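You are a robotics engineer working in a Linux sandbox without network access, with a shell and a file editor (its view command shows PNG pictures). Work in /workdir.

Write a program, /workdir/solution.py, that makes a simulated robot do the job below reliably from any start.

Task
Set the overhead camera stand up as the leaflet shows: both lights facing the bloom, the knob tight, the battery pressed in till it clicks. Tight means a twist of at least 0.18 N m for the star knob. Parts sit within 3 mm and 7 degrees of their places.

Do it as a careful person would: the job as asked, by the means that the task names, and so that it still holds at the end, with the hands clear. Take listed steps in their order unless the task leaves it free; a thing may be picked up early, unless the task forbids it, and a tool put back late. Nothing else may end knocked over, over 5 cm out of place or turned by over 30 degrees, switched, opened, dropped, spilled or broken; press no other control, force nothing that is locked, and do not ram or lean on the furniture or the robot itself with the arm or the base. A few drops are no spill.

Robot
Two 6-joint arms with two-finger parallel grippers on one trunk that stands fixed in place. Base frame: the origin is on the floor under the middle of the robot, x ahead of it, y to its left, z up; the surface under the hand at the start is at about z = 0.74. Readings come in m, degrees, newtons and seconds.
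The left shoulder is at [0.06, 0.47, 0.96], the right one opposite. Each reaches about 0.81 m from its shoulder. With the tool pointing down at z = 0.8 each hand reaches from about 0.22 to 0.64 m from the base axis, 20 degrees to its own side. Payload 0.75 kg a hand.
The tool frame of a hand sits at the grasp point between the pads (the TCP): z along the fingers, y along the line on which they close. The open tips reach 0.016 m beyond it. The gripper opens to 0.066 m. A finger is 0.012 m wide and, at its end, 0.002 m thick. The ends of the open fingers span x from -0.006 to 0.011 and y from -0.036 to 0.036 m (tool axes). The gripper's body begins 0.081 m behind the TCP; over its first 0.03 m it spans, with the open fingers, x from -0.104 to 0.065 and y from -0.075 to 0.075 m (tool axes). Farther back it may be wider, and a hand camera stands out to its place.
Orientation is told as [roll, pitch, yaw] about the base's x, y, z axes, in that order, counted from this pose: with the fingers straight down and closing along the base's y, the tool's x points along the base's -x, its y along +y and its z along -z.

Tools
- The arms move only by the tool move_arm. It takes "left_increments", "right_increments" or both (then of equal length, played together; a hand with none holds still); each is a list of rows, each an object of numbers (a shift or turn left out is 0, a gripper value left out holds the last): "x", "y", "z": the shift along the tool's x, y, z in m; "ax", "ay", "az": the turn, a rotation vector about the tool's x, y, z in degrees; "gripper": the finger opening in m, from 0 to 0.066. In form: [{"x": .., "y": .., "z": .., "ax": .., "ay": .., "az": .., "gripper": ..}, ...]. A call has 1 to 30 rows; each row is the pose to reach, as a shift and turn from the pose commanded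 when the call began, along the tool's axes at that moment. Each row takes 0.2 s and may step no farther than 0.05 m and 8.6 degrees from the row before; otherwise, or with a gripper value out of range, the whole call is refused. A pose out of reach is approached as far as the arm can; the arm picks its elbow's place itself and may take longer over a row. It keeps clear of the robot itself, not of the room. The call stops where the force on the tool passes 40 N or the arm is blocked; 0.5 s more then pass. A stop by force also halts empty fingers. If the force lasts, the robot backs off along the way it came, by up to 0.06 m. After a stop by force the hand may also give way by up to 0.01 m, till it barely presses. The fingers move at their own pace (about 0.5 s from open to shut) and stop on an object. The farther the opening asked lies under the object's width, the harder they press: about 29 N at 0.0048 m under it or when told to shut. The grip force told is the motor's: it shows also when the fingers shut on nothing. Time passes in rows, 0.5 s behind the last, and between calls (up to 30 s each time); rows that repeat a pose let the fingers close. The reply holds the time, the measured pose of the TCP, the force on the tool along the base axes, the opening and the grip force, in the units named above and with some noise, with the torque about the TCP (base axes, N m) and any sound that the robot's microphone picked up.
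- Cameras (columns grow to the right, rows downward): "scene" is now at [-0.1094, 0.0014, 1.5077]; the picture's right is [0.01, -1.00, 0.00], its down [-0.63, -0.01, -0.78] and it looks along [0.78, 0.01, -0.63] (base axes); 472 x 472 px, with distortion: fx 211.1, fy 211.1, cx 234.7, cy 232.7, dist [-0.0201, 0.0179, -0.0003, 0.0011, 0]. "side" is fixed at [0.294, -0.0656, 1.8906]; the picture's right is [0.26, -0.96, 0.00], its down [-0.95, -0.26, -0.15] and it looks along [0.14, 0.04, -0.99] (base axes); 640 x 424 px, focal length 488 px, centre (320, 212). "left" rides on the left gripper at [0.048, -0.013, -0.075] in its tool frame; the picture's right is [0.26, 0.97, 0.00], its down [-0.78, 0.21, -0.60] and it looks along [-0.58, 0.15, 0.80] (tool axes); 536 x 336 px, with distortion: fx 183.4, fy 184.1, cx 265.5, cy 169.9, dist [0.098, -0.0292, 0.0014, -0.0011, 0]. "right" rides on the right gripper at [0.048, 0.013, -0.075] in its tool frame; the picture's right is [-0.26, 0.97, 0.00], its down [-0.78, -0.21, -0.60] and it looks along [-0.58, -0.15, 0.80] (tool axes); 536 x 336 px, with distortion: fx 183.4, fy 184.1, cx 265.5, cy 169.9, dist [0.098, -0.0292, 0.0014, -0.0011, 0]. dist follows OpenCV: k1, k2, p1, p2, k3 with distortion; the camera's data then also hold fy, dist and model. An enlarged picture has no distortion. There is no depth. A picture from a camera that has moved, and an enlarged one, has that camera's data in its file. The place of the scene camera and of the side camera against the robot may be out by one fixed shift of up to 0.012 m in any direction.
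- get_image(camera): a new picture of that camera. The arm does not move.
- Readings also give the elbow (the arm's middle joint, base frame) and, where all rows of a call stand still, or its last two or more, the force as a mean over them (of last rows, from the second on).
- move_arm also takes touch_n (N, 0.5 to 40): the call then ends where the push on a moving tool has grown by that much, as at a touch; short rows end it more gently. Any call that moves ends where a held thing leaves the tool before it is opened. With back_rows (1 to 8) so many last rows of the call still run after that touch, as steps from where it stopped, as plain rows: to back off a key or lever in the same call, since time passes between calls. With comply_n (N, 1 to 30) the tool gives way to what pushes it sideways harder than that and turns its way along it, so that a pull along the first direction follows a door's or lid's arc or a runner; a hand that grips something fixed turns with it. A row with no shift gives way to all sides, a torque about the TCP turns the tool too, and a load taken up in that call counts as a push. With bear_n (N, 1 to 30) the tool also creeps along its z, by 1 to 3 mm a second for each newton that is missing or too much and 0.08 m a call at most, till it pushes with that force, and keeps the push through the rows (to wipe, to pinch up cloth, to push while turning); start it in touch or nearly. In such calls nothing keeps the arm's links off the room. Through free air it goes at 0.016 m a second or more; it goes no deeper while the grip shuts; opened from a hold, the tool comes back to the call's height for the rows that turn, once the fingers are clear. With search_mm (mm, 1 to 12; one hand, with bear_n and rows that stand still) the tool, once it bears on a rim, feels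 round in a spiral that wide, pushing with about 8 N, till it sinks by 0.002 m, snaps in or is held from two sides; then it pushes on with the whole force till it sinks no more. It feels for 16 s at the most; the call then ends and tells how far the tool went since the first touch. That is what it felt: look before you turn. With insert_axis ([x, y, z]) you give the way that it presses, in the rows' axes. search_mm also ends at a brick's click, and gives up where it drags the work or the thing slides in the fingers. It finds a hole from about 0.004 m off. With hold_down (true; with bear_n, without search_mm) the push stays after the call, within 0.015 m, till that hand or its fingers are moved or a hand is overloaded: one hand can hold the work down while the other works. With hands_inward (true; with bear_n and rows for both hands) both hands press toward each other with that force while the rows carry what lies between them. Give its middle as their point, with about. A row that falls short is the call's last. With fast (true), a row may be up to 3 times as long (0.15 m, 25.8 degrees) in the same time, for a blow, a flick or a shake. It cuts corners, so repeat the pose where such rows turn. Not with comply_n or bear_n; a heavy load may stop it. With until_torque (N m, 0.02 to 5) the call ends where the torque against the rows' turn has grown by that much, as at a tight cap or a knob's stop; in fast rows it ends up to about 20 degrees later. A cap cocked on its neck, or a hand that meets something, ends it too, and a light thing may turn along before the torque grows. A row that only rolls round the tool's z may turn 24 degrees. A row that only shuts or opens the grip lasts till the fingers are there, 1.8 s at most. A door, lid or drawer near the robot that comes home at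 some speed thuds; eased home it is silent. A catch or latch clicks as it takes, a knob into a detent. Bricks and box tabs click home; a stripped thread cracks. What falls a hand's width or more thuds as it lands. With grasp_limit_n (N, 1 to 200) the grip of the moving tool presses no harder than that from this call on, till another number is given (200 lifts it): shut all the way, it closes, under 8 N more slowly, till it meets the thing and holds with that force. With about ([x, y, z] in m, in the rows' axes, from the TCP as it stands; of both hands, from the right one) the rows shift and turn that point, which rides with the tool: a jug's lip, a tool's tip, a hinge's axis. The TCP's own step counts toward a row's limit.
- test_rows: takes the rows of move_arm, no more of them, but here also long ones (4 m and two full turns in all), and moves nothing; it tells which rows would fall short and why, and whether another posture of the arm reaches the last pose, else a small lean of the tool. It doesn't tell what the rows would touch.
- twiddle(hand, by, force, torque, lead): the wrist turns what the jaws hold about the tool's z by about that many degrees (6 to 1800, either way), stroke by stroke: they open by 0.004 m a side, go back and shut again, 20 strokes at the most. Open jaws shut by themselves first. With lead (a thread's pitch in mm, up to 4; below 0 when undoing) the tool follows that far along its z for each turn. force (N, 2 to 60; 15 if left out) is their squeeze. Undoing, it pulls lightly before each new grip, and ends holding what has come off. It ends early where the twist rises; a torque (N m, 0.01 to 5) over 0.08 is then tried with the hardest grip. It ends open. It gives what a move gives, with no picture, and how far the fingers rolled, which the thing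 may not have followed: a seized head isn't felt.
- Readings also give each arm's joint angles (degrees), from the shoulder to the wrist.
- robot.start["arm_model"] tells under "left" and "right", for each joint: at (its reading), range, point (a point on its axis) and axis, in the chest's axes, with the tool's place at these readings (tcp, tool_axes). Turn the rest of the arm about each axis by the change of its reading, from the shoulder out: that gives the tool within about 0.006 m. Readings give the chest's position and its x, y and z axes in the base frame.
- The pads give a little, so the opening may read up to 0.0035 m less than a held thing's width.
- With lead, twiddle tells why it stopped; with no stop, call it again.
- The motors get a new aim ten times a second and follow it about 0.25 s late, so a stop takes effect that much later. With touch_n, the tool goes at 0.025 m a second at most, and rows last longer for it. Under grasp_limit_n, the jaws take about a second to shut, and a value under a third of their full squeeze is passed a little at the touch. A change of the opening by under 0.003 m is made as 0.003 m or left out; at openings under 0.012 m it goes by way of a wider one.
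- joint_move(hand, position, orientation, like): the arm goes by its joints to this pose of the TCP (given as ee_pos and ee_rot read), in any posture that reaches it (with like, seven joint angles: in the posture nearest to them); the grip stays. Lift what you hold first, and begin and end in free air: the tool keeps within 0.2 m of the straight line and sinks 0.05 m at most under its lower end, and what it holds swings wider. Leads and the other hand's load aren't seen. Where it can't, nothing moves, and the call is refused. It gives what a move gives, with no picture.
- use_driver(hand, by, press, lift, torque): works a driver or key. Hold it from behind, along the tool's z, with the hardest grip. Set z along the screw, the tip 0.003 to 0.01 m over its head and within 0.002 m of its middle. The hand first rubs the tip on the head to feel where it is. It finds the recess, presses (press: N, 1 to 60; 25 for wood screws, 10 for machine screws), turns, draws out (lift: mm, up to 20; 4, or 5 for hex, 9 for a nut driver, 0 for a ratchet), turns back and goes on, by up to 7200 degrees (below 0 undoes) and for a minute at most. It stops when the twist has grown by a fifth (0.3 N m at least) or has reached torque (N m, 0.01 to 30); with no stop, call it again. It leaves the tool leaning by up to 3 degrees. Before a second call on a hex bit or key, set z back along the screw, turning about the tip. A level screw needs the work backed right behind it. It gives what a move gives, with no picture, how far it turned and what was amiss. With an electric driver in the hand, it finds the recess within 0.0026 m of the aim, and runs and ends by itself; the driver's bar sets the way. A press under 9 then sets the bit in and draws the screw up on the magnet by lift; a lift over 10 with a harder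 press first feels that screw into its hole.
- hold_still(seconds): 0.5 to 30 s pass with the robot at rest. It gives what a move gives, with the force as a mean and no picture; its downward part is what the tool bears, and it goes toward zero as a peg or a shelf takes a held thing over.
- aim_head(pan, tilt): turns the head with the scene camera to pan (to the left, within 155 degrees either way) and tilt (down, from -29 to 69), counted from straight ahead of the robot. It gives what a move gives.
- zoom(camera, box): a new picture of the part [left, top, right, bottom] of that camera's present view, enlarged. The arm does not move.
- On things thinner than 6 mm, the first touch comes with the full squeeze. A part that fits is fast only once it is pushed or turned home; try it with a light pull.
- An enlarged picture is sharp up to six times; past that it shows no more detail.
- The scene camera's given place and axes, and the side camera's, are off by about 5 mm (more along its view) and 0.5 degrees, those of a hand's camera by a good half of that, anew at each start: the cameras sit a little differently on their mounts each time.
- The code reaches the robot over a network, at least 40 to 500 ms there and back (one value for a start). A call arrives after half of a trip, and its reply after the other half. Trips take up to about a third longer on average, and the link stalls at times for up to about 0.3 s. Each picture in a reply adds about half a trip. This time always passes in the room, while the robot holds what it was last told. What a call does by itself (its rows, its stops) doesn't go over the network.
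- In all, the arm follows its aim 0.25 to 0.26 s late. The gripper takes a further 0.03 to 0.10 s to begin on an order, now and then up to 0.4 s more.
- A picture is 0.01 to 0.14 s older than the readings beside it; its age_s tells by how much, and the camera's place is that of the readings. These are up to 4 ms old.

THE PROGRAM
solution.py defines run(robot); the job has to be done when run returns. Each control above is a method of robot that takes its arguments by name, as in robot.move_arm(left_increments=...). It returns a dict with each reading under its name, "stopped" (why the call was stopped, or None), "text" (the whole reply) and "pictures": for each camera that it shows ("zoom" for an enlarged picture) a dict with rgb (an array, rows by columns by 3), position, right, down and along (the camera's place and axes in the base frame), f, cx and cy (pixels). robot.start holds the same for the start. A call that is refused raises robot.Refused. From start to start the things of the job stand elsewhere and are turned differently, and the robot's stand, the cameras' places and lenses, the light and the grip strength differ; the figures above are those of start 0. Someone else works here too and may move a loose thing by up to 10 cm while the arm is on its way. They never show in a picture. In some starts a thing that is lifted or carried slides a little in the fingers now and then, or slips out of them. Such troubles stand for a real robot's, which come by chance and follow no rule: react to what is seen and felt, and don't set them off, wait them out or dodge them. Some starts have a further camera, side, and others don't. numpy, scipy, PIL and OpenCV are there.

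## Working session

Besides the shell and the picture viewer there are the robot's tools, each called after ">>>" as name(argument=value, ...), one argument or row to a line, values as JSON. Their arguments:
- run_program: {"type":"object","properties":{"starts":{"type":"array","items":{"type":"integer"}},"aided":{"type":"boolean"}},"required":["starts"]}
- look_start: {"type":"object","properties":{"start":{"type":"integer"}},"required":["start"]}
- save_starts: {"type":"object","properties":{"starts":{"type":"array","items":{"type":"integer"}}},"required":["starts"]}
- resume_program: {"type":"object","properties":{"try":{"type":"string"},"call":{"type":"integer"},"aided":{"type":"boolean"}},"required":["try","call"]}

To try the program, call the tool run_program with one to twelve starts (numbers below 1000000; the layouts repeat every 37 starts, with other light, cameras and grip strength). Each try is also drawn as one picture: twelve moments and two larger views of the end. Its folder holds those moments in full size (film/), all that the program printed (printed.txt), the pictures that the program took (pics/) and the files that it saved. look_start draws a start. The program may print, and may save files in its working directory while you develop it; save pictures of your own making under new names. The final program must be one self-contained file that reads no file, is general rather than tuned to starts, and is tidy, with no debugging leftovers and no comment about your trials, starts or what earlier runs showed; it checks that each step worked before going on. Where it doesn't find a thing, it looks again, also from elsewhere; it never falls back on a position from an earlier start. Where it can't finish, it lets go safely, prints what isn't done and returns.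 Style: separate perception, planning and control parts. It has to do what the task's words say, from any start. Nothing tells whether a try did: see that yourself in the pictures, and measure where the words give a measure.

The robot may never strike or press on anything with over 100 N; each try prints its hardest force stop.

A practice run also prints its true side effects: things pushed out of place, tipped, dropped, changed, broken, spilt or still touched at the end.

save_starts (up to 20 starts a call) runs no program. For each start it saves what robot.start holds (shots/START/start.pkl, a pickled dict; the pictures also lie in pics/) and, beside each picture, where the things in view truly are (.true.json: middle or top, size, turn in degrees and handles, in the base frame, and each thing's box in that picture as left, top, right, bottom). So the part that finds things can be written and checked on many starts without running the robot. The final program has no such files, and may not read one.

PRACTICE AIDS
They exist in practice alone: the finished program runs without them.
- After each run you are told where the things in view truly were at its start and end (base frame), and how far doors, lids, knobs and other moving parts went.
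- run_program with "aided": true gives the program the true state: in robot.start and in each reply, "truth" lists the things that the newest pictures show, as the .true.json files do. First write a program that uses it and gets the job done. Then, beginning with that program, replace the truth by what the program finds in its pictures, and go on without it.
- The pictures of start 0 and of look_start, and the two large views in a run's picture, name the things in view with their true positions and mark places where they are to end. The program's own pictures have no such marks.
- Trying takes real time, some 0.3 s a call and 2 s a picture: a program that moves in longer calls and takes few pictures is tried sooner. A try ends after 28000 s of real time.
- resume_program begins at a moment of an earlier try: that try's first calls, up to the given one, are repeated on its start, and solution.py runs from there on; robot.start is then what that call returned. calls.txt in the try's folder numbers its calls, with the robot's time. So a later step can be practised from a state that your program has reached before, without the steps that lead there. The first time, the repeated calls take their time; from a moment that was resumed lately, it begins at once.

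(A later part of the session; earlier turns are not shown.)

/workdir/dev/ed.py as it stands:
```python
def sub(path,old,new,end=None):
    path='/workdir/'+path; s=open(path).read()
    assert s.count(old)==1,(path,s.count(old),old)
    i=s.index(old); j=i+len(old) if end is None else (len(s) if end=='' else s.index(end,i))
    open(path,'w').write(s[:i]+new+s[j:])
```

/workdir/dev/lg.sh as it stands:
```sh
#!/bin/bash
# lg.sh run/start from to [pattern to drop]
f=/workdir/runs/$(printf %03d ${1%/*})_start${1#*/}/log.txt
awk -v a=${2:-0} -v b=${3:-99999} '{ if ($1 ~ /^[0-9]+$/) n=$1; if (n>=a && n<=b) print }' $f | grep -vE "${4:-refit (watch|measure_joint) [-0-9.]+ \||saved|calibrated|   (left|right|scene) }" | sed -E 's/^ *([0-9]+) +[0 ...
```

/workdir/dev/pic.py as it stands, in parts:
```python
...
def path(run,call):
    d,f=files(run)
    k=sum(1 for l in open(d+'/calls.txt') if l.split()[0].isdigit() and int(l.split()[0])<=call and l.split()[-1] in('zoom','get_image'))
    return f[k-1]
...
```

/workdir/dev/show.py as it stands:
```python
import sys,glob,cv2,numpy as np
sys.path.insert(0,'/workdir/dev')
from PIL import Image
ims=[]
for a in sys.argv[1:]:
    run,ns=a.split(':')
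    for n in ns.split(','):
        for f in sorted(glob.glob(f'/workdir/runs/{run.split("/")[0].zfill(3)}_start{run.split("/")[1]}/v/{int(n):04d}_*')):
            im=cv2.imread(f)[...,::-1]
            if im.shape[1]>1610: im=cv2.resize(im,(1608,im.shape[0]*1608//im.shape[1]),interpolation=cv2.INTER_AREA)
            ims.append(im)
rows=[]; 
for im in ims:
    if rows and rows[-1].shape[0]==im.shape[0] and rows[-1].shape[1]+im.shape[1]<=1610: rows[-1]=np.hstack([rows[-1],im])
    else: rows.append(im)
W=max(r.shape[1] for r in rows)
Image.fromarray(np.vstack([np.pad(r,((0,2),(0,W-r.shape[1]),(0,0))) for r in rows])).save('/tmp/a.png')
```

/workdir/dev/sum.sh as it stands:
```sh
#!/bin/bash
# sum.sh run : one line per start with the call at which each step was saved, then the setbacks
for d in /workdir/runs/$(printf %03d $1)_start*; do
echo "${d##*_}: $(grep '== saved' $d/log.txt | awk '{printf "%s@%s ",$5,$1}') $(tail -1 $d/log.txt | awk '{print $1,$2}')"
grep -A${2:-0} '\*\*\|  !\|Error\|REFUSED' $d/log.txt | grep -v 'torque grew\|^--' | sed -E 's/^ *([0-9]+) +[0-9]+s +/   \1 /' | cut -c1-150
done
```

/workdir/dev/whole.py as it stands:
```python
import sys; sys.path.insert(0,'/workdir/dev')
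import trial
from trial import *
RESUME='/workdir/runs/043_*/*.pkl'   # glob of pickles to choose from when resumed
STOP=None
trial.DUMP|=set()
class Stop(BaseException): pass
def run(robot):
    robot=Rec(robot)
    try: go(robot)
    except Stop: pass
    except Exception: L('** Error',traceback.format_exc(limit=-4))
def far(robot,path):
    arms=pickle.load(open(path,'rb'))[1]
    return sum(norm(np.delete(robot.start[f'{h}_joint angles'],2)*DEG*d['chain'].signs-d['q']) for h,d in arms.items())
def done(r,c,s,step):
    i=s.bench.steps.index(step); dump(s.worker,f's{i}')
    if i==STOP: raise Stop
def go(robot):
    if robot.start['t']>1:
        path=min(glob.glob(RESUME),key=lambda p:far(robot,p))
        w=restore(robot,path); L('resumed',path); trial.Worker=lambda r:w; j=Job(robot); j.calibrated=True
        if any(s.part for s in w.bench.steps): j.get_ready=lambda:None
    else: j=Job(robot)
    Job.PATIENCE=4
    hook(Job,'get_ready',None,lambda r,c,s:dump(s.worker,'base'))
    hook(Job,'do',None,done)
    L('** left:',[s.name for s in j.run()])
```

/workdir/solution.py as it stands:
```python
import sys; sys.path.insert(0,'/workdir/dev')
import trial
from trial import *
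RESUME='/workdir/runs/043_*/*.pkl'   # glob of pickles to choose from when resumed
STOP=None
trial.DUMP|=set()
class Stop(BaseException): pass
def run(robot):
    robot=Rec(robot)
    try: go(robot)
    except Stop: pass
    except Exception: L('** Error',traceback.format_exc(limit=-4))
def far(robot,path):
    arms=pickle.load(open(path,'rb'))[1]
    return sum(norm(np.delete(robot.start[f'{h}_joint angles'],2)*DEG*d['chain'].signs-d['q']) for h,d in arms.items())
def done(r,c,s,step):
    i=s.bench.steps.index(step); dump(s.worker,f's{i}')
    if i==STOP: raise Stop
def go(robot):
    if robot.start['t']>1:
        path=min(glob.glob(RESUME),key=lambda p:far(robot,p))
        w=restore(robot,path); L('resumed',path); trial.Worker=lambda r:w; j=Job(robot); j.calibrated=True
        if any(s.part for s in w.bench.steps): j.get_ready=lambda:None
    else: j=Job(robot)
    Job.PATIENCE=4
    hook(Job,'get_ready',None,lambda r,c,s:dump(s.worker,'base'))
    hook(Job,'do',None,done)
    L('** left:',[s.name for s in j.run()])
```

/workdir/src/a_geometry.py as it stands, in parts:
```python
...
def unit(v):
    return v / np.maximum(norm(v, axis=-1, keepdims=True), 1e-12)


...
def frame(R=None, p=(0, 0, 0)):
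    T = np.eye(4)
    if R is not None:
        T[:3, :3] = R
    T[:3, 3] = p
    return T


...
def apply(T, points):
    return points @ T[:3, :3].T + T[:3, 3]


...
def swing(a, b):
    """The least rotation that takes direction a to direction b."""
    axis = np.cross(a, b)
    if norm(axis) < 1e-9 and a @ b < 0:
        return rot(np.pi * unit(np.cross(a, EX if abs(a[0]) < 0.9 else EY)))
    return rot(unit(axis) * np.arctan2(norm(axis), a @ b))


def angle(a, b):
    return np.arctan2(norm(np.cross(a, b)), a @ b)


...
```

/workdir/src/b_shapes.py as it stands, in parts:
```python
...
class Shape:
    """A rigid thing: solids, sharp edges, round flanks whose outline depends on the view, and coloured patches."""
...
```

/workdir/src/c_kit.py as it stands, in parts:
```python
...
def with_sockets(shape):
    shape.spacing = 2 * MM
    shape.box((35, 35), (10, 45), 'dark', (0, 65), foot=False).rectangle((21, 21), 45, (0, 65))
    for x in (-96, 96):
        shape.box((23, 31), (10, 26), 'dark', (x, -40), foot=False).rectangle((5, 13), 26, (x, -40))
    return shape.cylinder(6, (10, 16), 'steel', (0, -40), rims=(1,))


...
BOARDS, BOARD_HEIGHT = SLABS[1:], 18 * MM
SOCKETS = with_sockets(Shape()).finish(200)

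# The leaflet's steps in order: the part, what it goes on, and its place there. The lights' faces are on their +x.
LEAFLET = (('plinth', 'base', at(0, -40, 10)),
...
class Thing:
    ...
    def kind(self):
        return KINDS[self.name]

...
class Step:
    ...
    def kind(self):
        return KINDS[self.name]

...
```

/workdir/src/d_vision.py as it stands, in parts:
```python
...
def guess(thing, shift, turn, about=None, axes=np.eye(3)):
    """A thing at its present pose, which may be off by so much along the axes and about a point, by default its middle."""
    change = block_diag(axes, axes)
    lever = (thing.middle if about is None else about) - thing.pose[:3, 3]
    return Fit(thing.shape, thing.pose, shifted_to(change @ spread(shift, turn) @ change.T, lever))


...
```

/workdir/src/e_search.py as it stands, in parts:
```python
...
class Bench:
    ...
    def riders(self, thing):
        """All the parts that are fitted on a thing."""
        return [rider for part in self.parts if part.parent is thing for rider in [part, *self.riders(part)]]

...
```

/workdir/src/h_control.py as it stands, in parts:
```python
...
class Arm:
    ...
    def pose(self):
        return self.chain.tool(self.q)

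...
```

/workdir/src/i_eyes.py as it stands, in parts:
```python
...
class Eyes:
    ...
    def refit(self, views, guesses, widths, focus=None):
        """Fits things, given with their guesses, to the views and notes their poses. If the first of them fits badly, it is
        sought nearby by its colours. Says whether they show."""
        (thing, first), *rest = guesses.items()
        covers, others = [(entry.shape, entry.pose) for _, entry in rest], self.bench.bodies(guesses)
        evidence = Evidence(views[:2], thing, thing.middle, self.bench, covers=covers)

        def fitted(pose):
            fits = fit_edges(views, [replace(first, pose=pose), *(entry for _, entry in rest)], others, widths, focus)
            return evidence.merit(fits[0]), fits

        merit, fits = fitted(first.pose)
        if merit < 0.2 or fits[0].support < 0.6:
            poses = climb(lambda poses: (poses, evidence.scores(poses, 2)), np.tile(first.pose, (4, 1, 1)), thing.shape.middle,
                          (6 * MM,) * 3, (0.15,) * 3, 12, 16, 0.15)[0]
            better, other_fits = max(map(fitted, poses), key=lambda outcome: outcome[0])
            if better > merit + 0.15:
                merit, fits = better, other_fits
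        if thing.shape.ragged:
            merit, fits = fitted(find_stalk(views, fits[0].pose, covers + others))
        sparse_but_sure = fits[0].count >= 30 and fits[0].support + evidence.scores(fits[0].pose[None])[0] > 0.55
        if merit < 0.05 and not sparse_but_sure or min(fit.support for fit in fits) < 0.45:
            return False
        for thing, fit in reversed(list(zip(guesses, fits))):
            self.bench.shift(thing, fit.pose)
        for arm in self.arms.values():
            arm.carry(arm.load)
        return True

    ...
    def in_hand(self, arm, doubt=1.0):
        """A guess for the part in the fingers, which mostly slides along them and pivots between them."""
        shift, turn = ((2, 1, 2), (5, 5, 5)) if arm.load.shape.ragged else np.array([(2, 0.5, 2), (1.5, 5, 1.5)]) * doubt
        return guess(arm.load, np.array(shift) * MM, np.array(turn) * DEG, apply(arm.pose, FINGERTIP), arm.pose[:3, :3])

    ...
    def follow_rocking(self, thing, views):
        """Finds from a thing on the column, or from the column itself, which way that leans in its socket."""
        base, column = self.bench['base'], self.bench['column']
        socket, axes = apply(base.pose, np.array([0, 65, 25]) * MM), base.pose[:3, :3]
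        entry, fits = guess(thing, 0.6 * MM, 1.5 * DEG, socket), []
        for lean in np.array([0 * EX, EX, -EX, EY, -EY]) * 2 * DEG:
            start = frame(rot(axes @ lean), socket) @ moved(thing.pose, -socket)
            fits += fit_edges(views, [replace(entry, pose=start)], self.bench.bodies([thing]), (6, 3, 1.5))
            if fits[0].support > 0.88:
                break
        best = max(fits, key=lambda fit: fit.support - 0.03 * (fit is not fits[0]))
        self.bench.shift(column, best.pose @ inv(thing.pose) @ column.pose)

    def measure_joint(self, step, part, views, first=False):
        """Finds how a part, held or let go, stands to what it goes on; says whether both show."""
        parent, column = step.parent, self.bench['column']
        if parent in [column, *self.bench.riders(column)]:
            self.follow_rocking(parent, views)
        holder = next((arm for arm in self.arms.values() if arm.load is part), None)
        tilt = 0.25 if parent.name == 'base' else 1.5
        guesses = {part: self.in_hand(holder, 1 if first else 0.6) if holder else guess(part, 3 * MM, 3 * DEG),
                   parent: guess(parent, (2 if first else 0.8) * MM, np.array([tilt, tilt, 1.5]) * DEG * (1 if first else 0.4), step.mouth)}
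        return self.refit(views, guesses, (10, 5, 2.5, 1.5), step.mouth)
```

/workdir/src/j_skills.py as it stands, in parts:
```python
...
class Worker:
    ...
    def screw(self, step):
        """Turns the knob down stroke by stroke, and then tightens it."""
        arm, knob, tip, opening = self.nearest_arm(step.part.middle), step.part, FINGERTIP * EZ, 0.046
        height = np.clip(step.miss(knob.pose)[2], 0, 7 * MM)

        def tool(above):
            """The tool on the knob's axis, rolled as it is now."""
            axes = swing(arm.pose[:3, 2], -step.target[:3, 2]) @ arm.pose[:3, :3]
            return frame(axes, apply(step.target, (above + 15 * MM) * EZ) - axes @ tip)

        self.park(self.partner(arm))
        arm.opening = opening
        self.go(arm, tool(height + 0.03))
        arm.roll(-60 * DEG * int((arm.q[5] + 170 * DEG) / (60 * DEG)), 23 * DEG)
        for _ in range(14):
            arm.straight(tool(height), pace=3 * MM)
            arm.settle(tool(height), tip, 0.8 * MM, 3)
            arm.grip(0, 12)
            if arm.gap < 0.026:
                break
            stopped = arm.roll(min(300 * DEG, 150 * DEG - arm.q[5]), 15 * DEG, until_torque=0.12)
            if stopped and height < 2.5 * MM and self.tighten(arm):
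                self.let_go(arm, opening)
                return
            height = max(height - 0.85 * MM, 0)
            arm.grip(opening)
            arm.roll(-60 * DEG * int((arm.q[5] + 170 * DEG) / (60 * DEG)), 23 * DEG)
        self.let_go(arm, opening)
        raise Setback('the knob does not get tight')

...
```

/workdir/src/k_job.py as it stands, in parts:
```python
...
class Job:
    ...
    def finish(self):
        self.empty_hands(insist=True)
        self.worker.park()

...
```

```bash
cd /workdir && cat > /tmp/e.py <<'E'
import sys; sys.path.insert(0,'/workdir/dev')
from ed import sub
sub('src/i_eyes.py','''    def measure_joint(self, step, part, views, first=False):
''','''    def align_column(self):
        """Places the column by the loose boom, which shows far better: it runs from its socket through the boom's hole."""
        column, boom = self.bench['column'], self.bench['boom']
        hole = apply(boom.pose, BOOM_HOLE)
        axes = swing(column.pose[:3, 2], unit(hole - apply(self.bench['base'].pose, SOCKET))) @ column.pose[:3, :3]
        height = TENON + 24 * MM * angle(boom.pose[:3, 2], axes[:, 2])      # a boom that sags rides up on the column's shoulder
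        column.pose = frame(axes, hole - height * axes[:, 2])

    def measure_joint(self, step, part, views, first=False):
        """Finds how a part, held or let go, stands to what it goes on; says whether both show."""
        column, mark = self.bench['column'], self.bench['boom'] if step.kind.screwed else step.parent
        if mark in [column, *self.bench.riders(column)]:
            self.follow_rocking(mark, views)
        holder = next((arm for arm in self.arms.values() if arm.load is part), None)
        tilt = 0.25 if mark.name == 'base' else 1.5
        guesses = {part: self.in_hand(holder, 1 if first else 0.6) if holder else guess(part, 3 * MM, 3 * DEG),
                   mark: guess(mark, (2 if first else 0.8) * MM, np.array([tilt, tilt, 1.5]) * DEG * (1 if first else 0.4), step.mouth)}
        shown = self.refit(views, guesses, (10, 5, 2.5, 1.5), step.mouth)
        if step.kind.screwed:
            self.align_column()
        return shown
''',end='')
sub('src/i_eyes.py','''apply(base.pose, np.array([0, 65, 25]) * MM)''','''apply(base.pose, SOCKET)''')
sub('src/c_kit.py','''SOCKETS = with_sockets(Shape()).finish(200)
''','''SOCKETS = with_sockets(Shape()).finish(200)
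SOCKET, BOOM_HOLE, TENON = np.array([0, 65, 25]) * MM, np.array([0, 27.5, 6]) * MM, 156 * MM    # middles, in base, boom and column
''')
sub('src/i_eyes.py','''        if merit < 0.05 and not sparse_but_sure or min(fit.support for fit in fits) < 0.45:
''','''        supports = [fits[0].support + 0.1 * (merit > 0.4)] + [fit.support for fit in fits[1:]]
        if merit < 0.05 and not sparse_but_sure or min(supports) < 0.45:
''')
E
python3 /tmp/e.py; awk '$1>=711 && $1<=736' runs/043_start32/moves.txt | cut -c1-170
```

```text
712 1449.7 move_arm left 3 {} [0.3776, 0.072, 0.9496] [7.9, -10.5, 3.2] [0.41, 0.23, -0.04] 0.0306 28.5
713 1456.3 move_arm left 28 {} [0.3773, 0.0719, 0.9494] [-3.3, 6.5, 4.7] [0.19, 0.06, -0.03] 0.0306 27.8
714 1462.8 move_arm left 28 {} [0.3777, 0.0715, 0.949] [-0.6, 0.9, 11.1] [0.23, 0.16, -0.01] 0.0306 28.1
715 1464.2 move_arm left 2 {} [0.3776, 0.0714, 0.9489] [2.1, -2.5, 2.5] [0.12, 0.22, -0.02] 0.0306 28.1
716 1468.8 move_arm left 18 {'bear_n': 5} [0.3787, 0.0709, 0.9467] [5.9, -4.8, 10.4] [-0.01, 0.17, 0.03] 0.0306 28.2
717 1470.0 joint_move left 0 {} [0.3787, 0.0711, 0.9467] [-2.5, 3.8, -3.3] [-0.2, 0.15, -0.03] 0.0306 28.2
718 1471.3 move_arm left 2 {} [0.3788, 0.0711, 0.9468] [0.6, -0.9, -1.9] [-0.1, 0.2, 0.03] 0.0306 28.1
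719 1473.1 move_arm left 3 {} [0.3792, 0.0713, 0.9469] [-0.3, -1.3, 0.1] [0.05, 0.12, 0.0] 0.0446 0.0
720 1475.9 move_arm left 9 {} [0.379, 0.0717, 0.9925] [-1.6, 1.6, -4.2] [-0.14, -0.06, 0.0] 0.0446 0.0
724 1485.1 move_arm right 30 {} [0.2806, -0.5204, 1.1341] [0.8, 0.1, -4.0] [-0.04, -0.23, -0.01] 0.0659 0.0
725 1486.9 move_arm right 4 {} [0.2493, -0.5268, 1.1519] [1.6, 0.1, -5.4] [-0.12, -0.24, 0.04] 0.0659 0.1
726 1488.8 move_arm left 4 {} [0.3836, 0.0732, 0.9801] [-7.7, 8.7, -3.4] [-0.05, -0.08, 0.0] 0.0446 0.1
727 1492.6 move_arm left 14 {} [0.3845, 0.0731, 0.9798] [-6.9, 7.0, -3.3] [-0.12, -0.03, -0.02] 0.0446 0.1
728 1495.7 move_arm left 11 {} [0.384, 0.0723, 0.9615] [9.0, -10.2, 7.5] [0.08, 0.28, 0.03] 0.0446 0.3
729 1497.7 move_arm left 5 {} [0.3834, 0.0722, 0.9612] [4.3, -5.3, 16.8] [-0.09, 0.23, 0.02] 0.0448 1.0
730 1499.6 move_arm left 5 {} [0.3826, 0.0729, 0.9609] [4.0, -6.4, 20.8] [0.04, 0.4, -0.03] 0.0448 0.5
731 1501.6 move_arm left 5 {} [0.3832, 0.0729, 0.9612] [-8.6, 7.9, 11.6] [-0.16, 0.18, 0.0] 0.0448 0.5
732 1506.8 move_arm left 8 {'grasp_limit_n': 12} [0.3819, 0.071, 0.9617] [-4.4, 2.2, 13.7] [-0.11, -0.12, 0.05] 0.0 2.1
733 1508.1 move_arm left 2 {} [0.3816, 0.0708, 0.9616] [4.7, -5.5, 9.1] [0.11, 0.06, 0.03] 0.0 1.5
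734 1510.1 move_arm left 3 {'grasp_limit_n': 200} [0.3826, 0.0724, 0.9613] [-1.1, 1.6, 0.1] [-0.14, -0.1, 0.01] 0.0459 0.0
735 1512.9 move_arm left 9 {} [0.3836, 0.073, 0.997] [-9.5, 11.4, -4.6] [-0.2, -0.08, 0.01] 0.0459 0.1
736 1518.5 move_arm left 23 {} [0.2454, 0.5235, 1.1476] [6.9, 1.0, 4.7] [0.05, -0.18, -0.01] 0.0459 0.1
```

```bash
cd /workdir && sed -i 's/FINGERTIP \* EZ, 0.046/FINGERTIP * EZ, 0.052/' src/j_skills.py; W=150 dev/lg.sh 41/23 290 470 'refit (watch|measure_joint|measure_load) [-0-9.]+ \||saved|rock|hold' | sed -E 's/entry [0-9]+ //' | head -60
```

```text
297 plan light held right cost 3.8 last True w45 tip [-0.8 -1.0 65.1] tilts 22>68 open 0,59 to [436.8 -74.8 754.3] st 2 chk 2 0.0s
307 joint light [-1.9 -3.5 40.6] [0.1 1.6 0.3] gap 44.7 [err [-2.4 -4.8 0.2] tilt 1/2]
311 joint light [0.8 -0.7 17.8] [0.1 0.2 -0.2] gap 44.7 [err [-2.0 -4.5 0.2] tilt 0/0]
315 thread 4 miss 0.8 z 0.9
319 joint light [-0.0 -3.2 14.] [0.3 -0.5 0.1] gap 44.7 [err [-1.7 -4.6 -0.5] tilt 1/0]
325 joint light [1.2 1.4 18.8] [-0.3 0.1 -0.3] gap 44.7 [err [-2.1 -5.2 0.2] tilt 0/0]
333 thread 7 miss 1.2 z 0.5
337 joint light [0.7 -2.9 13.9] [0.2 -0.4 0.2] gap 44.7 [err [-1.6 -4.4 -0.5] tilt 1/0]
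347 joint light [0.8 -1.7 19.6] [-0.0 -0.3 -0.] gap 44.7 [err [-1.8 -4.6 0.2] tilt 0/0]
353 thread 5 miss 0.5 z 0.2
357 joint light [-0.4 -2.3 14.6] [0.2 -0.6 0.3] gap 44.7 [err [-1.8 -4.4 -0.2] tilt 1/0]
363 joint light [0.6 -0.5 18.6] [-0.2 -0.1 -0.2] gap 44.7 [err [-1.7 -4.6 -0.] tilt 0/0]
369 thread 6 miss 1.2 z 0.7
373 joint light [0.2 -3.0 14.6] [0.4 -0.6 0.3] gap 44.7 [err [-2.1 -4.8 -0.5] tilt 1/0]
379 joint light [1.2 0.8 17.3] [-0.3 0.1 -0.2] gap 44.7 [err [-1.8 -5.6 0.7] tilt 0/1]
382 thread 2 miss 0.9 z 0.6
386 joint light [0.2 -2.6 14.7] [0.3 -0.6 0.1] gap 44.7 [err [-2.1 -4.9 -0.2] tilt 1/0]
397 joint light [1.0 -1.2 18.9] [-0.1 0.2 0.1] gap 44.7 [err [-2.9 -4.7 -1.5] tilt 0/0]
404 thread 7 miss 1.4 z -1.1
409 thread 4 miss 0.4 z -1.0
413 joint light [0.4 -2.6 14.2] [0.4 -0.5 -0.] gap 44.7 [err [-1.2 -5.1 -0.4] tilt 1/1]
419 joint light [0.7 -1.7 19.6] [-0.1 -0.3 0.1] gap 44.7 [err [-1.7 -4.5 -0.1] tilt 0/0]
423 thread 3 miss 0.1 z -2.4
427 joint light [0.4 0.6 1.6] [-0.1 -0.2 -0.2] gap 44.7 [err [-1.9 -4.8 -0.1] tilt 0/0]
436 refit measure_joint 0.57 FAIL REGAIN | light s0.71 n681 d[-9.5 0.8 -1.0 -0.1 -1.1 0.7] | base s0.33 n338 d[-0.8 -1.7 -0.3 0.0 -0.0 -0.4] [err [8.3
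436 joint light [-0.7 0.3 1.2] [-0.2 -0.1 -0.1] gap 0.0 [err [8.3 -5.8 0.5] tilt 0/0]
436 ** Setback: the light is not in its place.
456 survey front 0.222 wall -0.74 base [350.8 -3.8] -22 [] colu0.7 1s 610MB
456 == step light
462 joint light [0.2 -0.4 0.5] [0.2 -0.3 0.6] gap 0.0 [err [-3.1 -3.4 1.1] tilt 0/0]
462 ** inspect light True
462 == step light
468 find light 1.15 s0.91 moved [6.9 -9.5 -3.] 1.0s [err [-3.6 -6.0 0.7] tilt 90/90]
468 plan light right cost 12.4 last False w8 tip [-1.5 0.0 34.2] tilts 8>8 open 22,22 to [396.5 -595.7 748.] st 550 chk 284 2.2s
```

```bash
cd /workdir && awk '$1>=419 && $1<=436' runs/041_start23/moves.txt | cut -c1-170; grep survey runs/041_start23/log.txt | cut -c1-90;  W=150 dev/lg.sh 41/21 440 490 'refit (watch|measure_joint|measure_load) [-0-9.]+ \||saved|rock|hold' | sed -E 's/entry [0-9]+ //' | head; awk '$1>=455 && $1<=467' runs/041_start21/moves.txt | cut -c1-170;  grep survey runs/041_start21/log.txt | cut -c1-90
```

```text
420 745.8 move_arm right 2 {} [0.4175, -0.0815, 0.8247] [3.3, 8.6, -5.4] [-0.15, -0.07, -0.14] 0.0447 33.3
421 747.1 move_arm right 4 {} [0.4189, -0.0801, 0.826] [-0.7, -1.5, -0.2] [-0.08, -0.16, -0.05] 0.0447 33.2
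422 748.5 move_arm right 4 {} [0.4193, -0.0791, 0.8265] [-0.1, 0.9, -0.9] [-0.14, -0.14, -0.08] 0.0447 32.9
423 750.3 move_arm right 6 {} [0.4182, -0.0817, 0.8173] [-1.1, -3.4, 2.0] [0.03, 0.01, 0.02] 0.0447 32.9
424 756.5 move_arm right 28 {} [0.4168, -0.0829, 0.8076] [1.8, -0.4, 1.9] [0.17, -0.16, 0.06] 0.0447 32.6
428 758.3 move_arm right 3 {} [0.4175, -0.0823, 0.807] [-2.8, -2.7, 4.4] [-0.1, 0.06, -0.18] 0.0447 32.4
429 764.5 move_arm right 28 {} [0.4176, -0.0824, 0.8068] [-0.4, -0.2, 8.3] [-0.1, -0.11, -0.09] 0.0447 33.0
430 770.7 move_arm right 28 {} [0.4177, -0.0822, 0.8066] [0.8, 5.3, 11.2] [-0.24, -0.23, -0.24] 0.0447 33.2
431 771.7 move_arm right 2 {} [0.4176, -0.0823, 0.807] [-2.9, -7.3, -0.3] [0.06, 0.08, 0.12] 0.0447 32.8
432 773.1 move_arm right 3 {} [0.4178, -0.0818, 0.8075] [-1.1, -4.5, 0.6] [0.07, 0.05, 0.11] 0.0588 0.1
433 775.5 move_arm right 9 {} [0.3787, -0.0656, 0.8234] [3.2, 7.1, -4.6] [0.12, 0.03, 0.18] 0.0588 0.0
  16   70s survey front 0.222 wall -0.73 base [471.1 -17.3] 15 [] boom1.5 plin1.8 bloo1.7 
  94  186s survey front 0.222 wall -0.74 base [472.8 -21.5] 15 [] colu0.7 batt1.4 micr1.2 
 123  221s survey front 0.222 wall -0.74 base [359.2  -5.3] -20 [] colu0.7 2s 610MB
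 456  533s survey front 0.222 wall -0.74 base [350.8  -3.8] -22 [] colu0.7 1s 610MB
 675  717s survey front 0.222 wall -0.74 base [351.6  -4.1] -22 [] boom1.5 1s 610MB
445 joint light [2.1 -0.7 35.9] [-0.3 -1.2 -0.7] gap 45.0 [err [1.9 1.3 2.1] tilt 2/1]
449 joint light [1.2 1.7 17.] [0.1 0.2 0.4] gap 45.0 [err [2.5 1.5 2.3] tilt 0/0]
454 thread 2 miss 0.4 z -2.8
458 refit measure_joint 0.19 REGAIN | light s0.68 n683 d[0.4 -0.1 0.1 -0.1 -0.5 0.] | base s0.82 n531 d[-0.9 -2.0 -0.0 0.0 0.0 0.7] [err [3.1 1.3 2.1]
458 joint light [0.8 -0.5 0.8] [-1.2 -0.5 -0.5] gap 45.0 [err [3.1 1.3 2.1] tilt 1/2]
467 refit measure_joint 0.11 REGAIN | light s0.60 n726 d[0.0 0.5 0.5 0.1 -2.0 -2.5] | base s0.84 n602 d[0.0 0.6 -0.3 0.0 0.0 0.1] [err [2.1 2.3 4.5] t
467 joint light [0.6 0.2 3.5] [0.1 -1.6 -2.5] gap 0.0 [err [2.1 2.3 4.5] tilt 2/1]
467 ** Setback: the light is not in its place.
486 survey front 0.306 wall -0.74 base [395.9 -14.8] -2 [] colu0.6 1s 788MB
486 == step light
455 884.7 move_arm right 28 {} [0.3023, -0.0553, 0.826] [1.1, 1.0, 1.7] [-0.05, 0.06, 0.11] 0.045 27.6
459 887.5 move_arm right 3 {} [0.3029, -0.0557, 0.8253] [2.4, 1.7, 3.6] [-0.16, 0.08, 0.05] 0.045 27.9
460 893.8 move_arm right 28 {} [0.3031, -0.056, 0.8252] [-3.5, -3.2, 8.8] [0.11, -0.07, -0.08] 0.045 28.2
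461 900.1 move_arm right 28 {} [0.3031, -0.056, 0.8251] [-0.2, 0.7, 11.8] [0.15, -0.07, -0.07] 0.045 27.6
462 901.2 move_arm right 2 {} [0.3033, -0.056, 0.8268] [-8.7, -8.7, -0.9] [0.08, -0.09, -0.09] 0.045 28.2
463 902.8 move_arm right 3 {} [0.3036, -0.056, 0.827] [-3.7, -5.2, -0.8] [0.03, 0.11, 0.02] 0.0589 0.1
464 905.3 move_arm right 9 {} [0.3361, -0.0571, 0.8581] [-13.6, -12.4, 0.6] [0.14, -0.21, -0.11] 0.0589 0.1
  18   72s survey front 0.310 wall -0.75 base [575.2 -17.2] -64 [] boom1.4 plin1.8 bloo1.8
  99  195s survey front 0.306 wall -0.74 base [571.4 -14.2] -64 [] colu0.7 ligh1.1 9s 788M
 127  228s survey front 0.306 wall -0.74 base [450.  -7.] -34 [] colu0.7 2s 788MB
 155  262s survey front 0.306 wall -0.74 base [396.3 -14.2] -3 [] colu0.7 1s 788MB
 486  590s survey front 0.306 wall -0.74 base [395.9 -14.8] -2 [] colu0.6 1s 788MB
```

```bash
cd /workdir && sed -i "s#runs/043_#runs/044_#" dev/whole.py; cp dev/whole.py solution.py
```

```text
(no output)
```

>>> run_program(
  starts=[34,35,36,25,27,30,32,18],
  aided=true,
)

```text
start 34: the program ran to its end; ended at 1679 s after 841 calls; force stops 0; side effects: none; picture: runs/044_start34/film.png
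truly, at the start (base frame, m): camera stand base middle [0.508, -0.004, 0.762], turned -18.0 degrees; turntable plinth middle [0.356, 0.218, 0.768], turned -82.0 degrees; sample bloom middle [0.345, 0.302, 0.769], turned -82.0 degrees; mini panel light middle [0.555, -0.248, 0.791], turned -87.0 degrees; mini panel light middle [0.292, -0.251, 0.748], turned -82.0 degrees; square column middle [0.53, 0.277, 0.845], turned -82.0 degrees; boom arm middle [0.432, 0.385, 0.772], turned -82.0 degrees; counterweight middle [0.418, 0.444, 0.75], turned -4.0 degrees; cube camera middle [0.331, -0.507, 0.763], turned -85.0 degrees; microphone middle [0.506, -0.476, 0.75], turned 95.0 degrees; star knob middle [0.462, 0.213, 0.771], turned -132.0 degrees; camera battery middle [0.585, -0.456, 0.754], turned -169.0 degrees; camera gear board middle [0.489, -0.311, 0.753], turned -87.0 degrees; stand parts board middle [0.446, 0.306, 0.764], turned -82.0 degrees; camera stand leaflet middle [0.777, -0.315, 0.873], turned -90.0 degrees
truly, at the end (base frame, m): camera stand base middle [0.369, -0.008, 0.762], turned -9.0 degrees; turntable plinth middle [0.362, -0.048, 0.76], turned -148.0 degrees; sample bloom middle [0.361, -0.048, 0.781], turned 140.0 degrees; mini panel light middle [0.456, -0.063, 0.799], turned 171.0 degrees; mini panel light middle [0.268, -0.033, 0.799], turned -9.0 degrees; square column middle [0.379, 0.055, 0.837], turned -9.0 degrees; boom arm middle [0.374, 0.026, 0.914], turned -9.0 degrees; counterweight middle [0.387, 0.108, 0.923], turned 28.0 degrees; cube camera middle [0.361, -0.051, 0.919], turned 171.0 degrees; microphone middle [0.37, 0.002, 0.93], turned 70.0 degrees; star knob middle [0.378, 0.053, 0.926], turned -59.0 degrees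; camera battery middle [0.361, -0.051, 0.942], turned 170.0 degrees

start 35: the program ran to its end; ended at 869 s after 439 calls; force stops 0; side effects: none; picture: runs/044_start35/film.png
truly, at the start (base frame, m): camera stand base middle [0.473, -0.077, 0.762], turned -132.0 degrees; turntable plinth middle [0.325, 0.193, 0.768], turned 61.0 degrees; sample bloom middle [0.351, 0.27, 0.769], turned -87.0 degrees; mini panel light middle [0.548, -0.329, 0.791], turned -95.0 degrees; mini panel light middle [0.659, -0.503, 0.748], turned -49.0 degrees; square column middle [0.533, 0.229, 0.845], turned -87.0 degrees; boom arm middle [0.427, 0.4, 0.769], turned 133.0 degrees; counterweight middle [0.47, 0.165, 0.768], turned 10.0 degrees; cube camera middle [0.474, -0.555, 0.763], turned 12.0 degrees; microphone middle [0.311, -0.537, 0.75], turned -50.0 degrees; star knob middle [0.643, 0.335, 0.755], turned -132.0 degrees; camera battery middle [0.477, -0.292, 0.765], turned 86.0 degrees; camera gear board middle [0.474, -0.383, 0.753], turned -95.0 degrees; stand parts board middle [0.452, 0.265, 0.764], turned -87.0 degrees; camera stand leaflet middle [0.771, -0.328, 0.873], turned -85.0 degrees
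truly, at the end (base frame, m): camera stand base middle [0.364, -0.024, 0.762], turned -3.0 degrees; turntable plinth middle [0.363, -0.064, 0.76], turned -12.0 degrees; sample bloom middle [0.363, -0.064, 0.781], turned 156.0 degrees; mini panel light middle [0.457, -0.069, 0.799], turned 177.0 degrees; mini panel light middle [0.659, -0.503, 0.748], turned -49.0 degrees; square column middle [0.533, 0.229, 0.845], turned -87.0 degrees; boom arm middle [0.427, 0.4, 0.769], turned 133.0 degrees; counterweight middle [0.47, 0.165, 0.768], turned 10.0 degrees; cube camera middle [0.474, -0.555, 0.763], turned 12.0 degrees; microphone middle [0.311, -0.537, 0.75], turned -50.0 degrees; star knob middle [0.643, 0.335, 0.755], turned -132.0 degrees; camera battery middle [0.477, -0.292, 0.765], turned 86.0 degrees

start 36: the program ran to its end; ended at 1538 s after 882 calls; force stops 0; side effects: none; picture: runs/044_start36/film.png
truly, at the start (base frame, m): camera stand base middle [0.476, -0.013, 0.762], turned -116.0 degrees; turntable plinth middle [0.315, 0.281, 0.768], turned 32.0 degrees; sample bloom middle [0.35, 0.353, 0.769], turned -96.0 degrees; mini panel light middle [0.571, -0.273, 0.791], turned -79.0 degrees; mini panel light middle [0.496, -0.506, 0.754], turned -55.0 degrees; square column middle [0.524, 0.286, 0.845], turned -96.0 degrees; boom arm middle [0.454, 0.413, 0.772], turned -96.0 degrees; counterweight middle [0.445, 0.273, 0.768], turned -142.0 degrees; cube camera middle [0.354, -0.309, 0.764], turned -125.0 degrees; microphone middle [0.386, -0.459, 0.75], turned 20.0 degrees; star knob middle [0.429, 0.34, 0.771], turned -96.0 degrees; camera battery middle [0.606, -0.4, 0.765], turned -30.0 degrees; camera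 gear board middle [0.514, -0.346, 0.753], turned -79.0 degrees; stand parts board middle [0.449, 0.334, 0.764], turned -96.0 degrees
truly, at the end (base frame, m): camera stand base middle [0.365, -0.008, 0.762], turned -13.0 degrees; turntable plinth middle [0.356, -0.047, 0.76], turned 158.0 degrees; sample bloom middle [0.355, -0.047, 0.781], turned -19.0 degrees; mini panel light middle [0.448, -0.069, 0.799], turned 167.0 degrees; mini panel light middle [0.263, -0.026, 0.799], turned -13.0 degrees; square column middle [0.379, 0.054, 0.837], turned -13.0 degrees; boom arm middle [0.372, 0.026, 0.914], turned -13.0 degrees; counterweight middle [0.392, 0.107, 0.923], turned -156.0 degrees; cube camera middle [0.355, -0.049, 0.919], turned 167.0 degrees; microphone middle [0.367, 0.001, 0.93], turned 71.0 degrees; star knob middle [0.379, 0.052, 0.926], turned 153.0 degrees; camera battery middle [0.355, -0.05, 0.942], turned 166.0 degrees

start 25: the program ran to its end; ended at 2074 s after 1008 calls; force stops 0; side effects: none; picture: runs/044_start25/film.png
truly, at the start (base frame, m): camera stand base middle [0.515, 0.086, 0.762], turned -169.0 degrees; turntable plinth middle [0.36, 0.366, 0.768], turned -88.0 degrees; sample bloom middle [0.357, 0.451, 0.769], turned -88.0 degrees; mini panel light middle [0.389, -0.413, 0.748], turned -175.0 degrees; mini panel light middle [0.525, -0.542, 0.751], turned 173.0 degrees; square column middle [0.539, 0.406, 0.845], turned -88.0 degrees; boom arm middle [0.409, 0.579, 0.768], turned -114.0 degrees; counterweight middle [0.626, 0.367, 0.757], turned 91.0 degrees; cube camera middle [0.309, -0.334, 0.765], turned 47.0 degrees; microphone middle [0.396, -0.389, 0.753], turned -57.0 degrees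; star knob middle [0.455, 0.463, 0.771], turned -55.0 degrees; camera battery middle [0.48, -0.249, 0.765], turned -140.0 degrees; camera gear board middle [0.455, -0.25, 0.753], turned -90.0 degrees
truly, at the end (base frame, m): camera stand base middle [0.36, -0.007, 0.762], turned -3.0 degrees; turntable plinth middle [0.358, -0.046, 0.76], turned 111.0 degrees; sample bloom middle [0.358, -0.046, 0.781], turned -61.0 degrees; mini panel light middle [0.263, -0.042, 0.799], turned -3.0 degrees; mini panel light middle [0.453, -0.052, 0.799], turned 177.0 degrees; square column middle [0.364, 0.057, 0.837], turned 177.0 degrees; boom arm middle [0.362, 0.028, 0.914], turned -4.0 degrees; counterweight middle [0.367, 0.111, 0.923], turned 65.0 degrees; cube camera middle [0.356, -0.05, 0.919], turned 176.0 degrees; microphone middle [0.36, 0.003, 0.93], turned 7.0 degrees; star knob middle [0.364, 0.055, 0.926], turned 17.0 degrees; camera battery middle [0.356, -0.05, 0.942], turned 176.0 degrees

start 27: the program ran to its end; ended at 1519 s after 849 calls; force stops 0; side effects: none; picture: runs/044_start27/film.png
truly, at the start (base frame, m): camera stand base middle [0.509, -0.011, 0.762], turned -76.0 degrees; turntable plinth middle [0.362, 0.273, 0.768], turned -86.0 degrees; sample bloom middle [0.357, 0.358, 0.769], turned -86.0 degrees; mini panel light middle [0.513, -0.471, 0.748], turned -57.0 degrees; mini panel light middle [0.406, -0.468, 0.748], turned 18.0 degrees; square column middle [0.539, 0.319, 0.845], turned -86.0 degrees; boom arm middle [0.449, 0.434, 0.772], turned -86.0 degrees; counterweight middle [0.62, 0.31, 0.757], turned -86.0 degrees; cube camera middle [0.281, -0.353, 0.758], turned 93.0 degrees; microphone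 middle [0.402, -0.434, 0.75], turned -82.0 degrees; star knob middle [0.454, 0.378, 0.771], turned 19.0 degrees; camera battery middle [0.472, -0.27, 0.765], turned 100.0 degrees; camera gear board middle [0.465, -0.291, 0.753], turned -89.0 degrees; camera stand leaflet middle [0.768, -0.258, 0.873], turned -83.0 degrees; blue linen napkin middle [0.627, -0.56, 0.76], its own corners [[0.614, -0.562, 0.741], [0.555, -0.616, 0.741], [0.644, -0.592, 0.787], [0.743, -0.537, 0.741]], 16% lying open; stand parts board middle [0.457, 0.354, 0.764], turned -86.0 degrees
truly, at the end (base frame, m): camera stand base middle [0.365, -0.016, 0.762], turned -4.0 degrees; turntable plinth middle [0.363, -0.056, 0.76], turned -34.0 degrees; sample bloom middle [0.363, -0.056, 0.781], turned -19.0 degrees; mini panel light middle [0.457, -0.063, 0.799], turned 176.0 degrees; mini panel light middle [0.268, -0.049, 0.799], turned -5.0 degrees; square column middle [0.37, 0.048, 0.837], turned -94.0 degrees; boom arm middle [0.367, 0.019, 0.914], turned -5.0 degrees; counterweight middle [0.374, 0.102, 0.923], turned -70.0 degrees; cube camera middle [0.361, -0.058, 0.919], turned -5.0 degrees; microphone middle [0.365, -0.006, 0.93], turned 169.0 degrees; star knob middle [0.37, 0.046, 0.926], turned 68.0 degrees; camera battery middle [0.361, -0.059, 0.942], turned 175.0 degrees

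start 30: the program ran to its end; ended at 1850 s after 1033 calls; force stops 0; side effects: none; picture: runs/044_start30/film.png
truly, at the start (base frame, m): camera stand base middle [0.533, 0.015, 0.762], turned -11.0 degrees; turntable plinth middle [0.361, 0.401, 0.768], turned 89.0 degrees; sample bloom middle [0.396, 0.335, 0.769], turned -74.0 degrees; mini panel light middle [0.587, -0.234, 0.791], turned -90.0 degrees; mini panel light middle [0.387, -0.46, 0.748], turned 156.0 degrees; square column middle [0.583, 0.337, 0.845], turned -74.0 degrees; boom arm middle [0.462, 0.45, 0.772], turned 33.0 degrees; counterweight middle [0.523, 0.247, 0.768], turned 40.0 degrees; cube camera middle [0.452, -0.238, 0.767], turned -90.0 degrees; microphone middle [0.521, -0.459, 0.75], turned -147.0 degrees; star knob middle [0.627, 0.465, 0.755], turned 121.0 degrees; camera battery middle [0.341, -0.266, 0.747], turned -95.0 degrees; camera gear board middle [0.517, -0.293, 0.753], turned -90.0 degrees; stand parts board middle [0.495, 0.353, 0.764], turned -74.0 degrees
truly, at the end (base frame, m): camera stand base middle [0.392, -0.013, 0.761], turned -1.0 degrees; turntable plinth middle [0.391, -0.052, 0.759], turned 168.0 degrees; sample bloom middle [0.391, -0.052, 0.78], turned -29.0 degrees; mini panel light middle [0.485, -0.055, 0.799], turned 179.0 degrees; mini panel light middle [0.296, -0.05, 0.797], turned -1.0 degrees; square column middle [0.392, 0.051, 0.836], turned -91.0 degrees; boom arm middle [0.39, 0.022, 0.912], turned -2.0 degrees; counterweight middle [0.393, 0.106, 0.922], turned 22.0 degrees; cube camera middle [0.388, -0.055, 0.918], turned -2.0 degrees; microphone middle [0.389, -0.003, 0.929], turned 62.0 degrees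; star knob middle [0.391, 0.049, 0.924], turned 52.0 degrees; camera battery middle [0.388, -0.055, 0.941], turned -1.0 degrees

start 32: the program ran to its end; ended at 1898 s after 870 calls; force stops 0; side effects: none; picture: runs/044_start32/film.png
truly, at the start (base frame, m): camera stand base middle [0.524, 0.017, 0.762], turned 16.0 degrees; turntable plinth middle [0.343, 0.318, 0.768], turned -94.0 degrees; sample bloom middle [0.35, 0.403, 0.769], turned -94.0 degrees; mini panel light middle [0.525, -0.19, 0.791], turned -90.0 degrees; mini panel light middle [0.466, -0.407, 0.755], turned 90.0 degrees; square column middle [0.526, 0.339, 0.845], turned -94.0 degrees; boom arm middle [0.452, 0.465, 0.772], turned -94.0 degrees; counterweight middle [0.613, 0.379, 0.757], turned 85.0 degrees; cube camera middle [0.319, -0.402, 0.763], turned -11.0 degrees; microphone middle [0.393, -0.393, 0.75], turned 62.0 degrees; star knob middle [0.429, 0.392, 0.771], turned -94.0 degrees; camera battery middle [0.342, -0.232, 0.765], turned -137.0 degrees; camera gear board middle [0.455, -0.25, 0.753], turned -90.0 degrees; stand parts board middle [0.449, 0.385, 0.764], turned -94.0 degrees
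truly, at the end (base frame, m): camera stand base middle [0.362, -0.009, 0.762], turned -7.0 degrees; turntable plinth middle [0.357, -0.048, 0.76], turned 11.0 degrees; sample bloom middle [0.357, -0.048, 0.781], turned -20.0 degrees; mini panel light middle [0.451, -0.061, 0.799], turned 173.0 degrees; mini panel light middle [0.262, -0.036, 0.799], turned -7.0 degrees; square column middle [0.37, 0.054, 0.837], turned 83.0 degrees; boom arm middle [0.367, 0.026, 0.914], turned -7.0 degrees; counterweight middle [0.378, 0.109, 0.923], turned 75.0 degrees; cube camera middle [0.357, -0.052, 0.919], turned -8.0 degrees; microphone middle [0.363, 0.001, 0.93], turned 82.0 degrees; star knob middle [0.37, 0.053, 0.926], turned 32.0 degrees; camera battery middle [0.357, -0.052, 0.942], turned 172.0 degrees

start 18: the program ran to its end; ended at 2097 s after 1152 calls; force stops 0; side effects: none; picture: runs/044_start18/film.png
truly, at the start (base frame, m): camera stand base middle [0.442, 0.006, 0.762], turned -102.0 degrees; turntable plinth middle [0.303, 0.228, 0.768], turned -88.0 degrees; sample bloom middle [0.3, 0.313, 0.769], turned -88.0 degrees; mini panel light middle [0.484, -0.452, 0.748], turned -151.0 degrees; mini panel light middle [0.217, -0.208, 0.787], turned -134.0 degrees; square column middle [0.482, 0.269, 0.845], turned -88.0 degrees; boom arm middle [0.395, 0.386, 0.772], turned -88.0 degrees; counterweight middle [0.378, 0.231, 0.768], turned -88.0 degrees; cube camera middle [0.37, -0.277, 0.767], turned -80.0 degrees; microphone middle [0.381, -0.402, 0.777], turned -80.0 degrees; star knob middle [0.403, 0.291, 0.771], turned -72.0 degrees; camera battery middle [0.333, -0.5, 0.747], turned -85.0 degrees; camera gear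 board middle [0.443, -0.321, 0.753], turned -80.0 degrees; stand parts board middle [0.4, 0.307, 0.764], turned -88.0 degrees
truly, at the end (base frame, m): camera stand base middle [0.358, -0.016, 0.762], turned -16.0 degrees; turntable plinth middle [0.347, -0.054, 0.76], turned 159.0 degrees; sample bloom middle [0.347, -0.054, 0.781], turned 6.0 degrees; mini panel light middle [0.439, -0.079, 0.799], turned 165.0 degrees; mini panel light middle [0.256, -0.029, 0.799], turned -16.0 degrees; square column middle [0.375, 0.046, 0.837], turned -16.0 degrees; boom arm middle [0.367, 0.018, 0.914], turned -16.0 degrees; counterweight middle [0.39, 0.099, 0.923], turned -112.0 degrees; cube camera middle [0.346, -0.056, 0.919], turned -16.0 degrees; microphone middle [0.36, -0.006, 0.93], turned -129.0 degrees; star knob middle [0.375, 0.044, 0.926], turned -5.0 degrees; camera battery middle [0.346, -0.056, 0.942], turned 164.0 degrees
```

```bash
cd /workdir && dev/sum.sh 44 | grep -v 'heard: snap\|inspect.*True'; cat > dev/thr.sh <<'E'
#!/bin/bash
for d in /workdir/runs/$(printf %03d $1)_start*; do echo "${d##*_} $(awk '/== step/{s=$5} /thread/{n[s]++} END{for(k in n) if(n[k]>2||k=="knob") printf "%s=%d ",substr(k,1,4),n[k]}' $d/log.txt)"; done
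E
chmod +x dev/thr.sh; dev/thr.sh 44
```

```text
start18: base@158 s0@204 s1@262 s2@515 s3@617 s4@667 s5@777 s6@900 s7@948 s8@1014 s9@1084 s10@1135  1152 1124s
   674 ** Setback: the boom is not where it was.
   1152 ** left: []
start25: base@247 s0@329 s1@385 s2@438 s3@539 s4@591 s5@646 s6@762 s7@810 s8@861 s9@932 s10@981  1008 1048s
   175 ** Setback: the base is not where it was.
   448 ** blockers of light ['microphone']
   1008 ** left: []
start27: base@139 s0@185 s1@245 s2@357 s3@406 s4@461 s5@513 s6@620 s7@668 s8@717 s9@778 s10@825  849 815s
   849 ** left: []
start30: base@122 s0@169 s1@223 s2@273 s3@388 s4@449 s5@539 s6@744 s7@787 s8@838 s9@951 s10@1000  1033 1039s
   1033 ** left: []
start32: base@152 s0@193 s1@278 s2@330 s3@377 s4@428 s5@519 s6@648 s7@697 s8@745 s9@793 s10@837  870 957s
   870 ** left: []
start34: base@127 s0@172 s1@259 s2@318 s3@394 s4@447 s5@496 s6@604 s7@646 s8@690 s9@761 s10@808  841 888s
   841 ** left: []
start35: base@209 s0@254 s1@316 s2@365  439 454s
   103 ** Setback: the base is not where it was.
   374 ** blockers of light []
   374 ** Setback: there is no way to grip the light.
   396 ** blockers of light []
   396 ** Setback: there is no way to grip the light.
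   417 ** blockers of light []
   417 ** Setback: there is no way to grip the light.
   438 ** blockers of light []
   438 ** Setback: there is no way to grip the light.
   439 ** left: ['light', 'column', 'boom', 'knob', 'counterweight', 'camera', 'battery', 'microphone']
start36: base@177 s0@226 s1@314 s2@364 s3@416 s4@471 s5@519 s6@670 s7@714 s8@759 s9@826 s10@874  882 878s
   768 ** Setback: the battery is not where it was.
   882 ** left: []
start18 ligh=10 boom=4 knob=1 
start25 plin=3 knob=1 
start27 ligh=3 knob=1 
start30 batt=6 ligh=5 boom=3 knob=3 
start32 boom=3 knob=2 
start34 ligh=3 knob=1 
start35 
start36 knob=3 
```

```bash
cd /workdir && dev/lg.sh 44/35 365 375; dev/lg.sh 44/35 94 104;  dev/lg.sh 44/25 170 176; dev/lg.sh 44/18 667 675;  dev/lg.sh 44/36 759 769; python3 dev/show.py 44/35:374,103 44/25:175 44/18:674 44/36:768
```

```text
365 joint light [0.1 0.1 0.7] [0.2 -0.5 0.1] entry 14 gap 0.0 [err [1.9 2.1 1.5] tilt 1/0]
365 == step light
374 find light 1.12 s0.93 moved [-0.7 0.1 -0.8] 1.3s [err [1.1 1.2 -0.3] tilt 89/90]
374 plan light NONE 54 0.3s
374 plan light NONE 54 0.3s
374 ** blockers of light []
374 ** Setback: there is no way to grip the light.
101 survey front 0.254 wall -0.79 base [475.1 -75.2] -132 [] plin1.7 bloo1.8 knob0.8 colu0.6 coun1.6 came1.1 batt1.4 ligh1.1 ligh1.1 micr1.3 16s 371MB
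101 slide 14 [365.1 -25.2] -2 awk [969.8 1.5] 3s
101 drag right w35 tilt 8 [-50.0 10.0 0.0 0.0 0.0 50.]
103 refit watch -0.37 FAIL REGAIN | base s0.15 n225 d[-21.3 11.6 -3.9 23.6 11.7 16.1] [err [44.1 -39.2 0.5] tilt 0/0]
103 ** Setback: the base is not where it was.
173 survey front 0.250 wall -0.64 base [379.4 56.3] -34 [] colu0.6 2s 346MB
173 slide 8 [359.4 -13.7] -4 awk [10.4 1.4] 2s
173 drag left w35 tilt 0 [-20.0 -70.0 0.0 0.0 0.0 30.]
175 refit watch 0.55 FAIL REGAIN | base s0.28 n246 d[36.9 10.8 -13.4 0.2 -14.1 -13.3] [err [-70.6 -0.7 0.5] tilt 0/0]
175 ** Setback: the base is not where it was.
667 refit measure_joint 0.16 REGAIN | column s0.89 n120 d[0.4 0.6 0.1 0.5 -0.6 -0.2] | base s0.81 n565 d[0.2 0.2 -0.3 -0.0 0.0 0.1] [err [8.7 -0.5 2.] tilt 0/0]
667 joint column [0.0 0.4 1.3] [0.2 -0.4 -0.1] entry 35 gap 0.0 [err [8.7 -0.5 2.] tilt 0/0]
667 == step boom
674 find boom 0.89 s0.89 moved [49.5 -10.6 0.3] 0.9s [err [9.3 -0.9 -0.3] tilt 0/0]
674 ** Setback: the boom is not where it was.
759 rock boom [0.4 5.8 1.2 -2.2 0.1 -0.3] 0.2s
759 joint camera [1.9 -1.7 -1.5] [0.7 0.0 -0.4] entry 14 gap 0.0 [err [3.7 0.6 0.6] tilt 0/0]
759 == step battery
766 find battery 1.40 s0.94 moved [1.6 -0.0 -1.6] 0.6s [err [3.9 0.6 -0.1] tilt 89/90]
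766 plan battery right cost 4.8 last True w28 tip [0.0 -1.1 23.9] tilts 44>45 open 42,42 to [359.7 -47.4 928.6] st 2 chk 135 0.7s
768 refit watch -0.40 FAIL REGAIN | battery s0.00 n0 d[-2.9 12.8 -19.8 10.3 -7.6 1.5] [err [56.9 -0.4 0.4] tilt 89/90]
768 ** Setback: the battery is not where it was.
```

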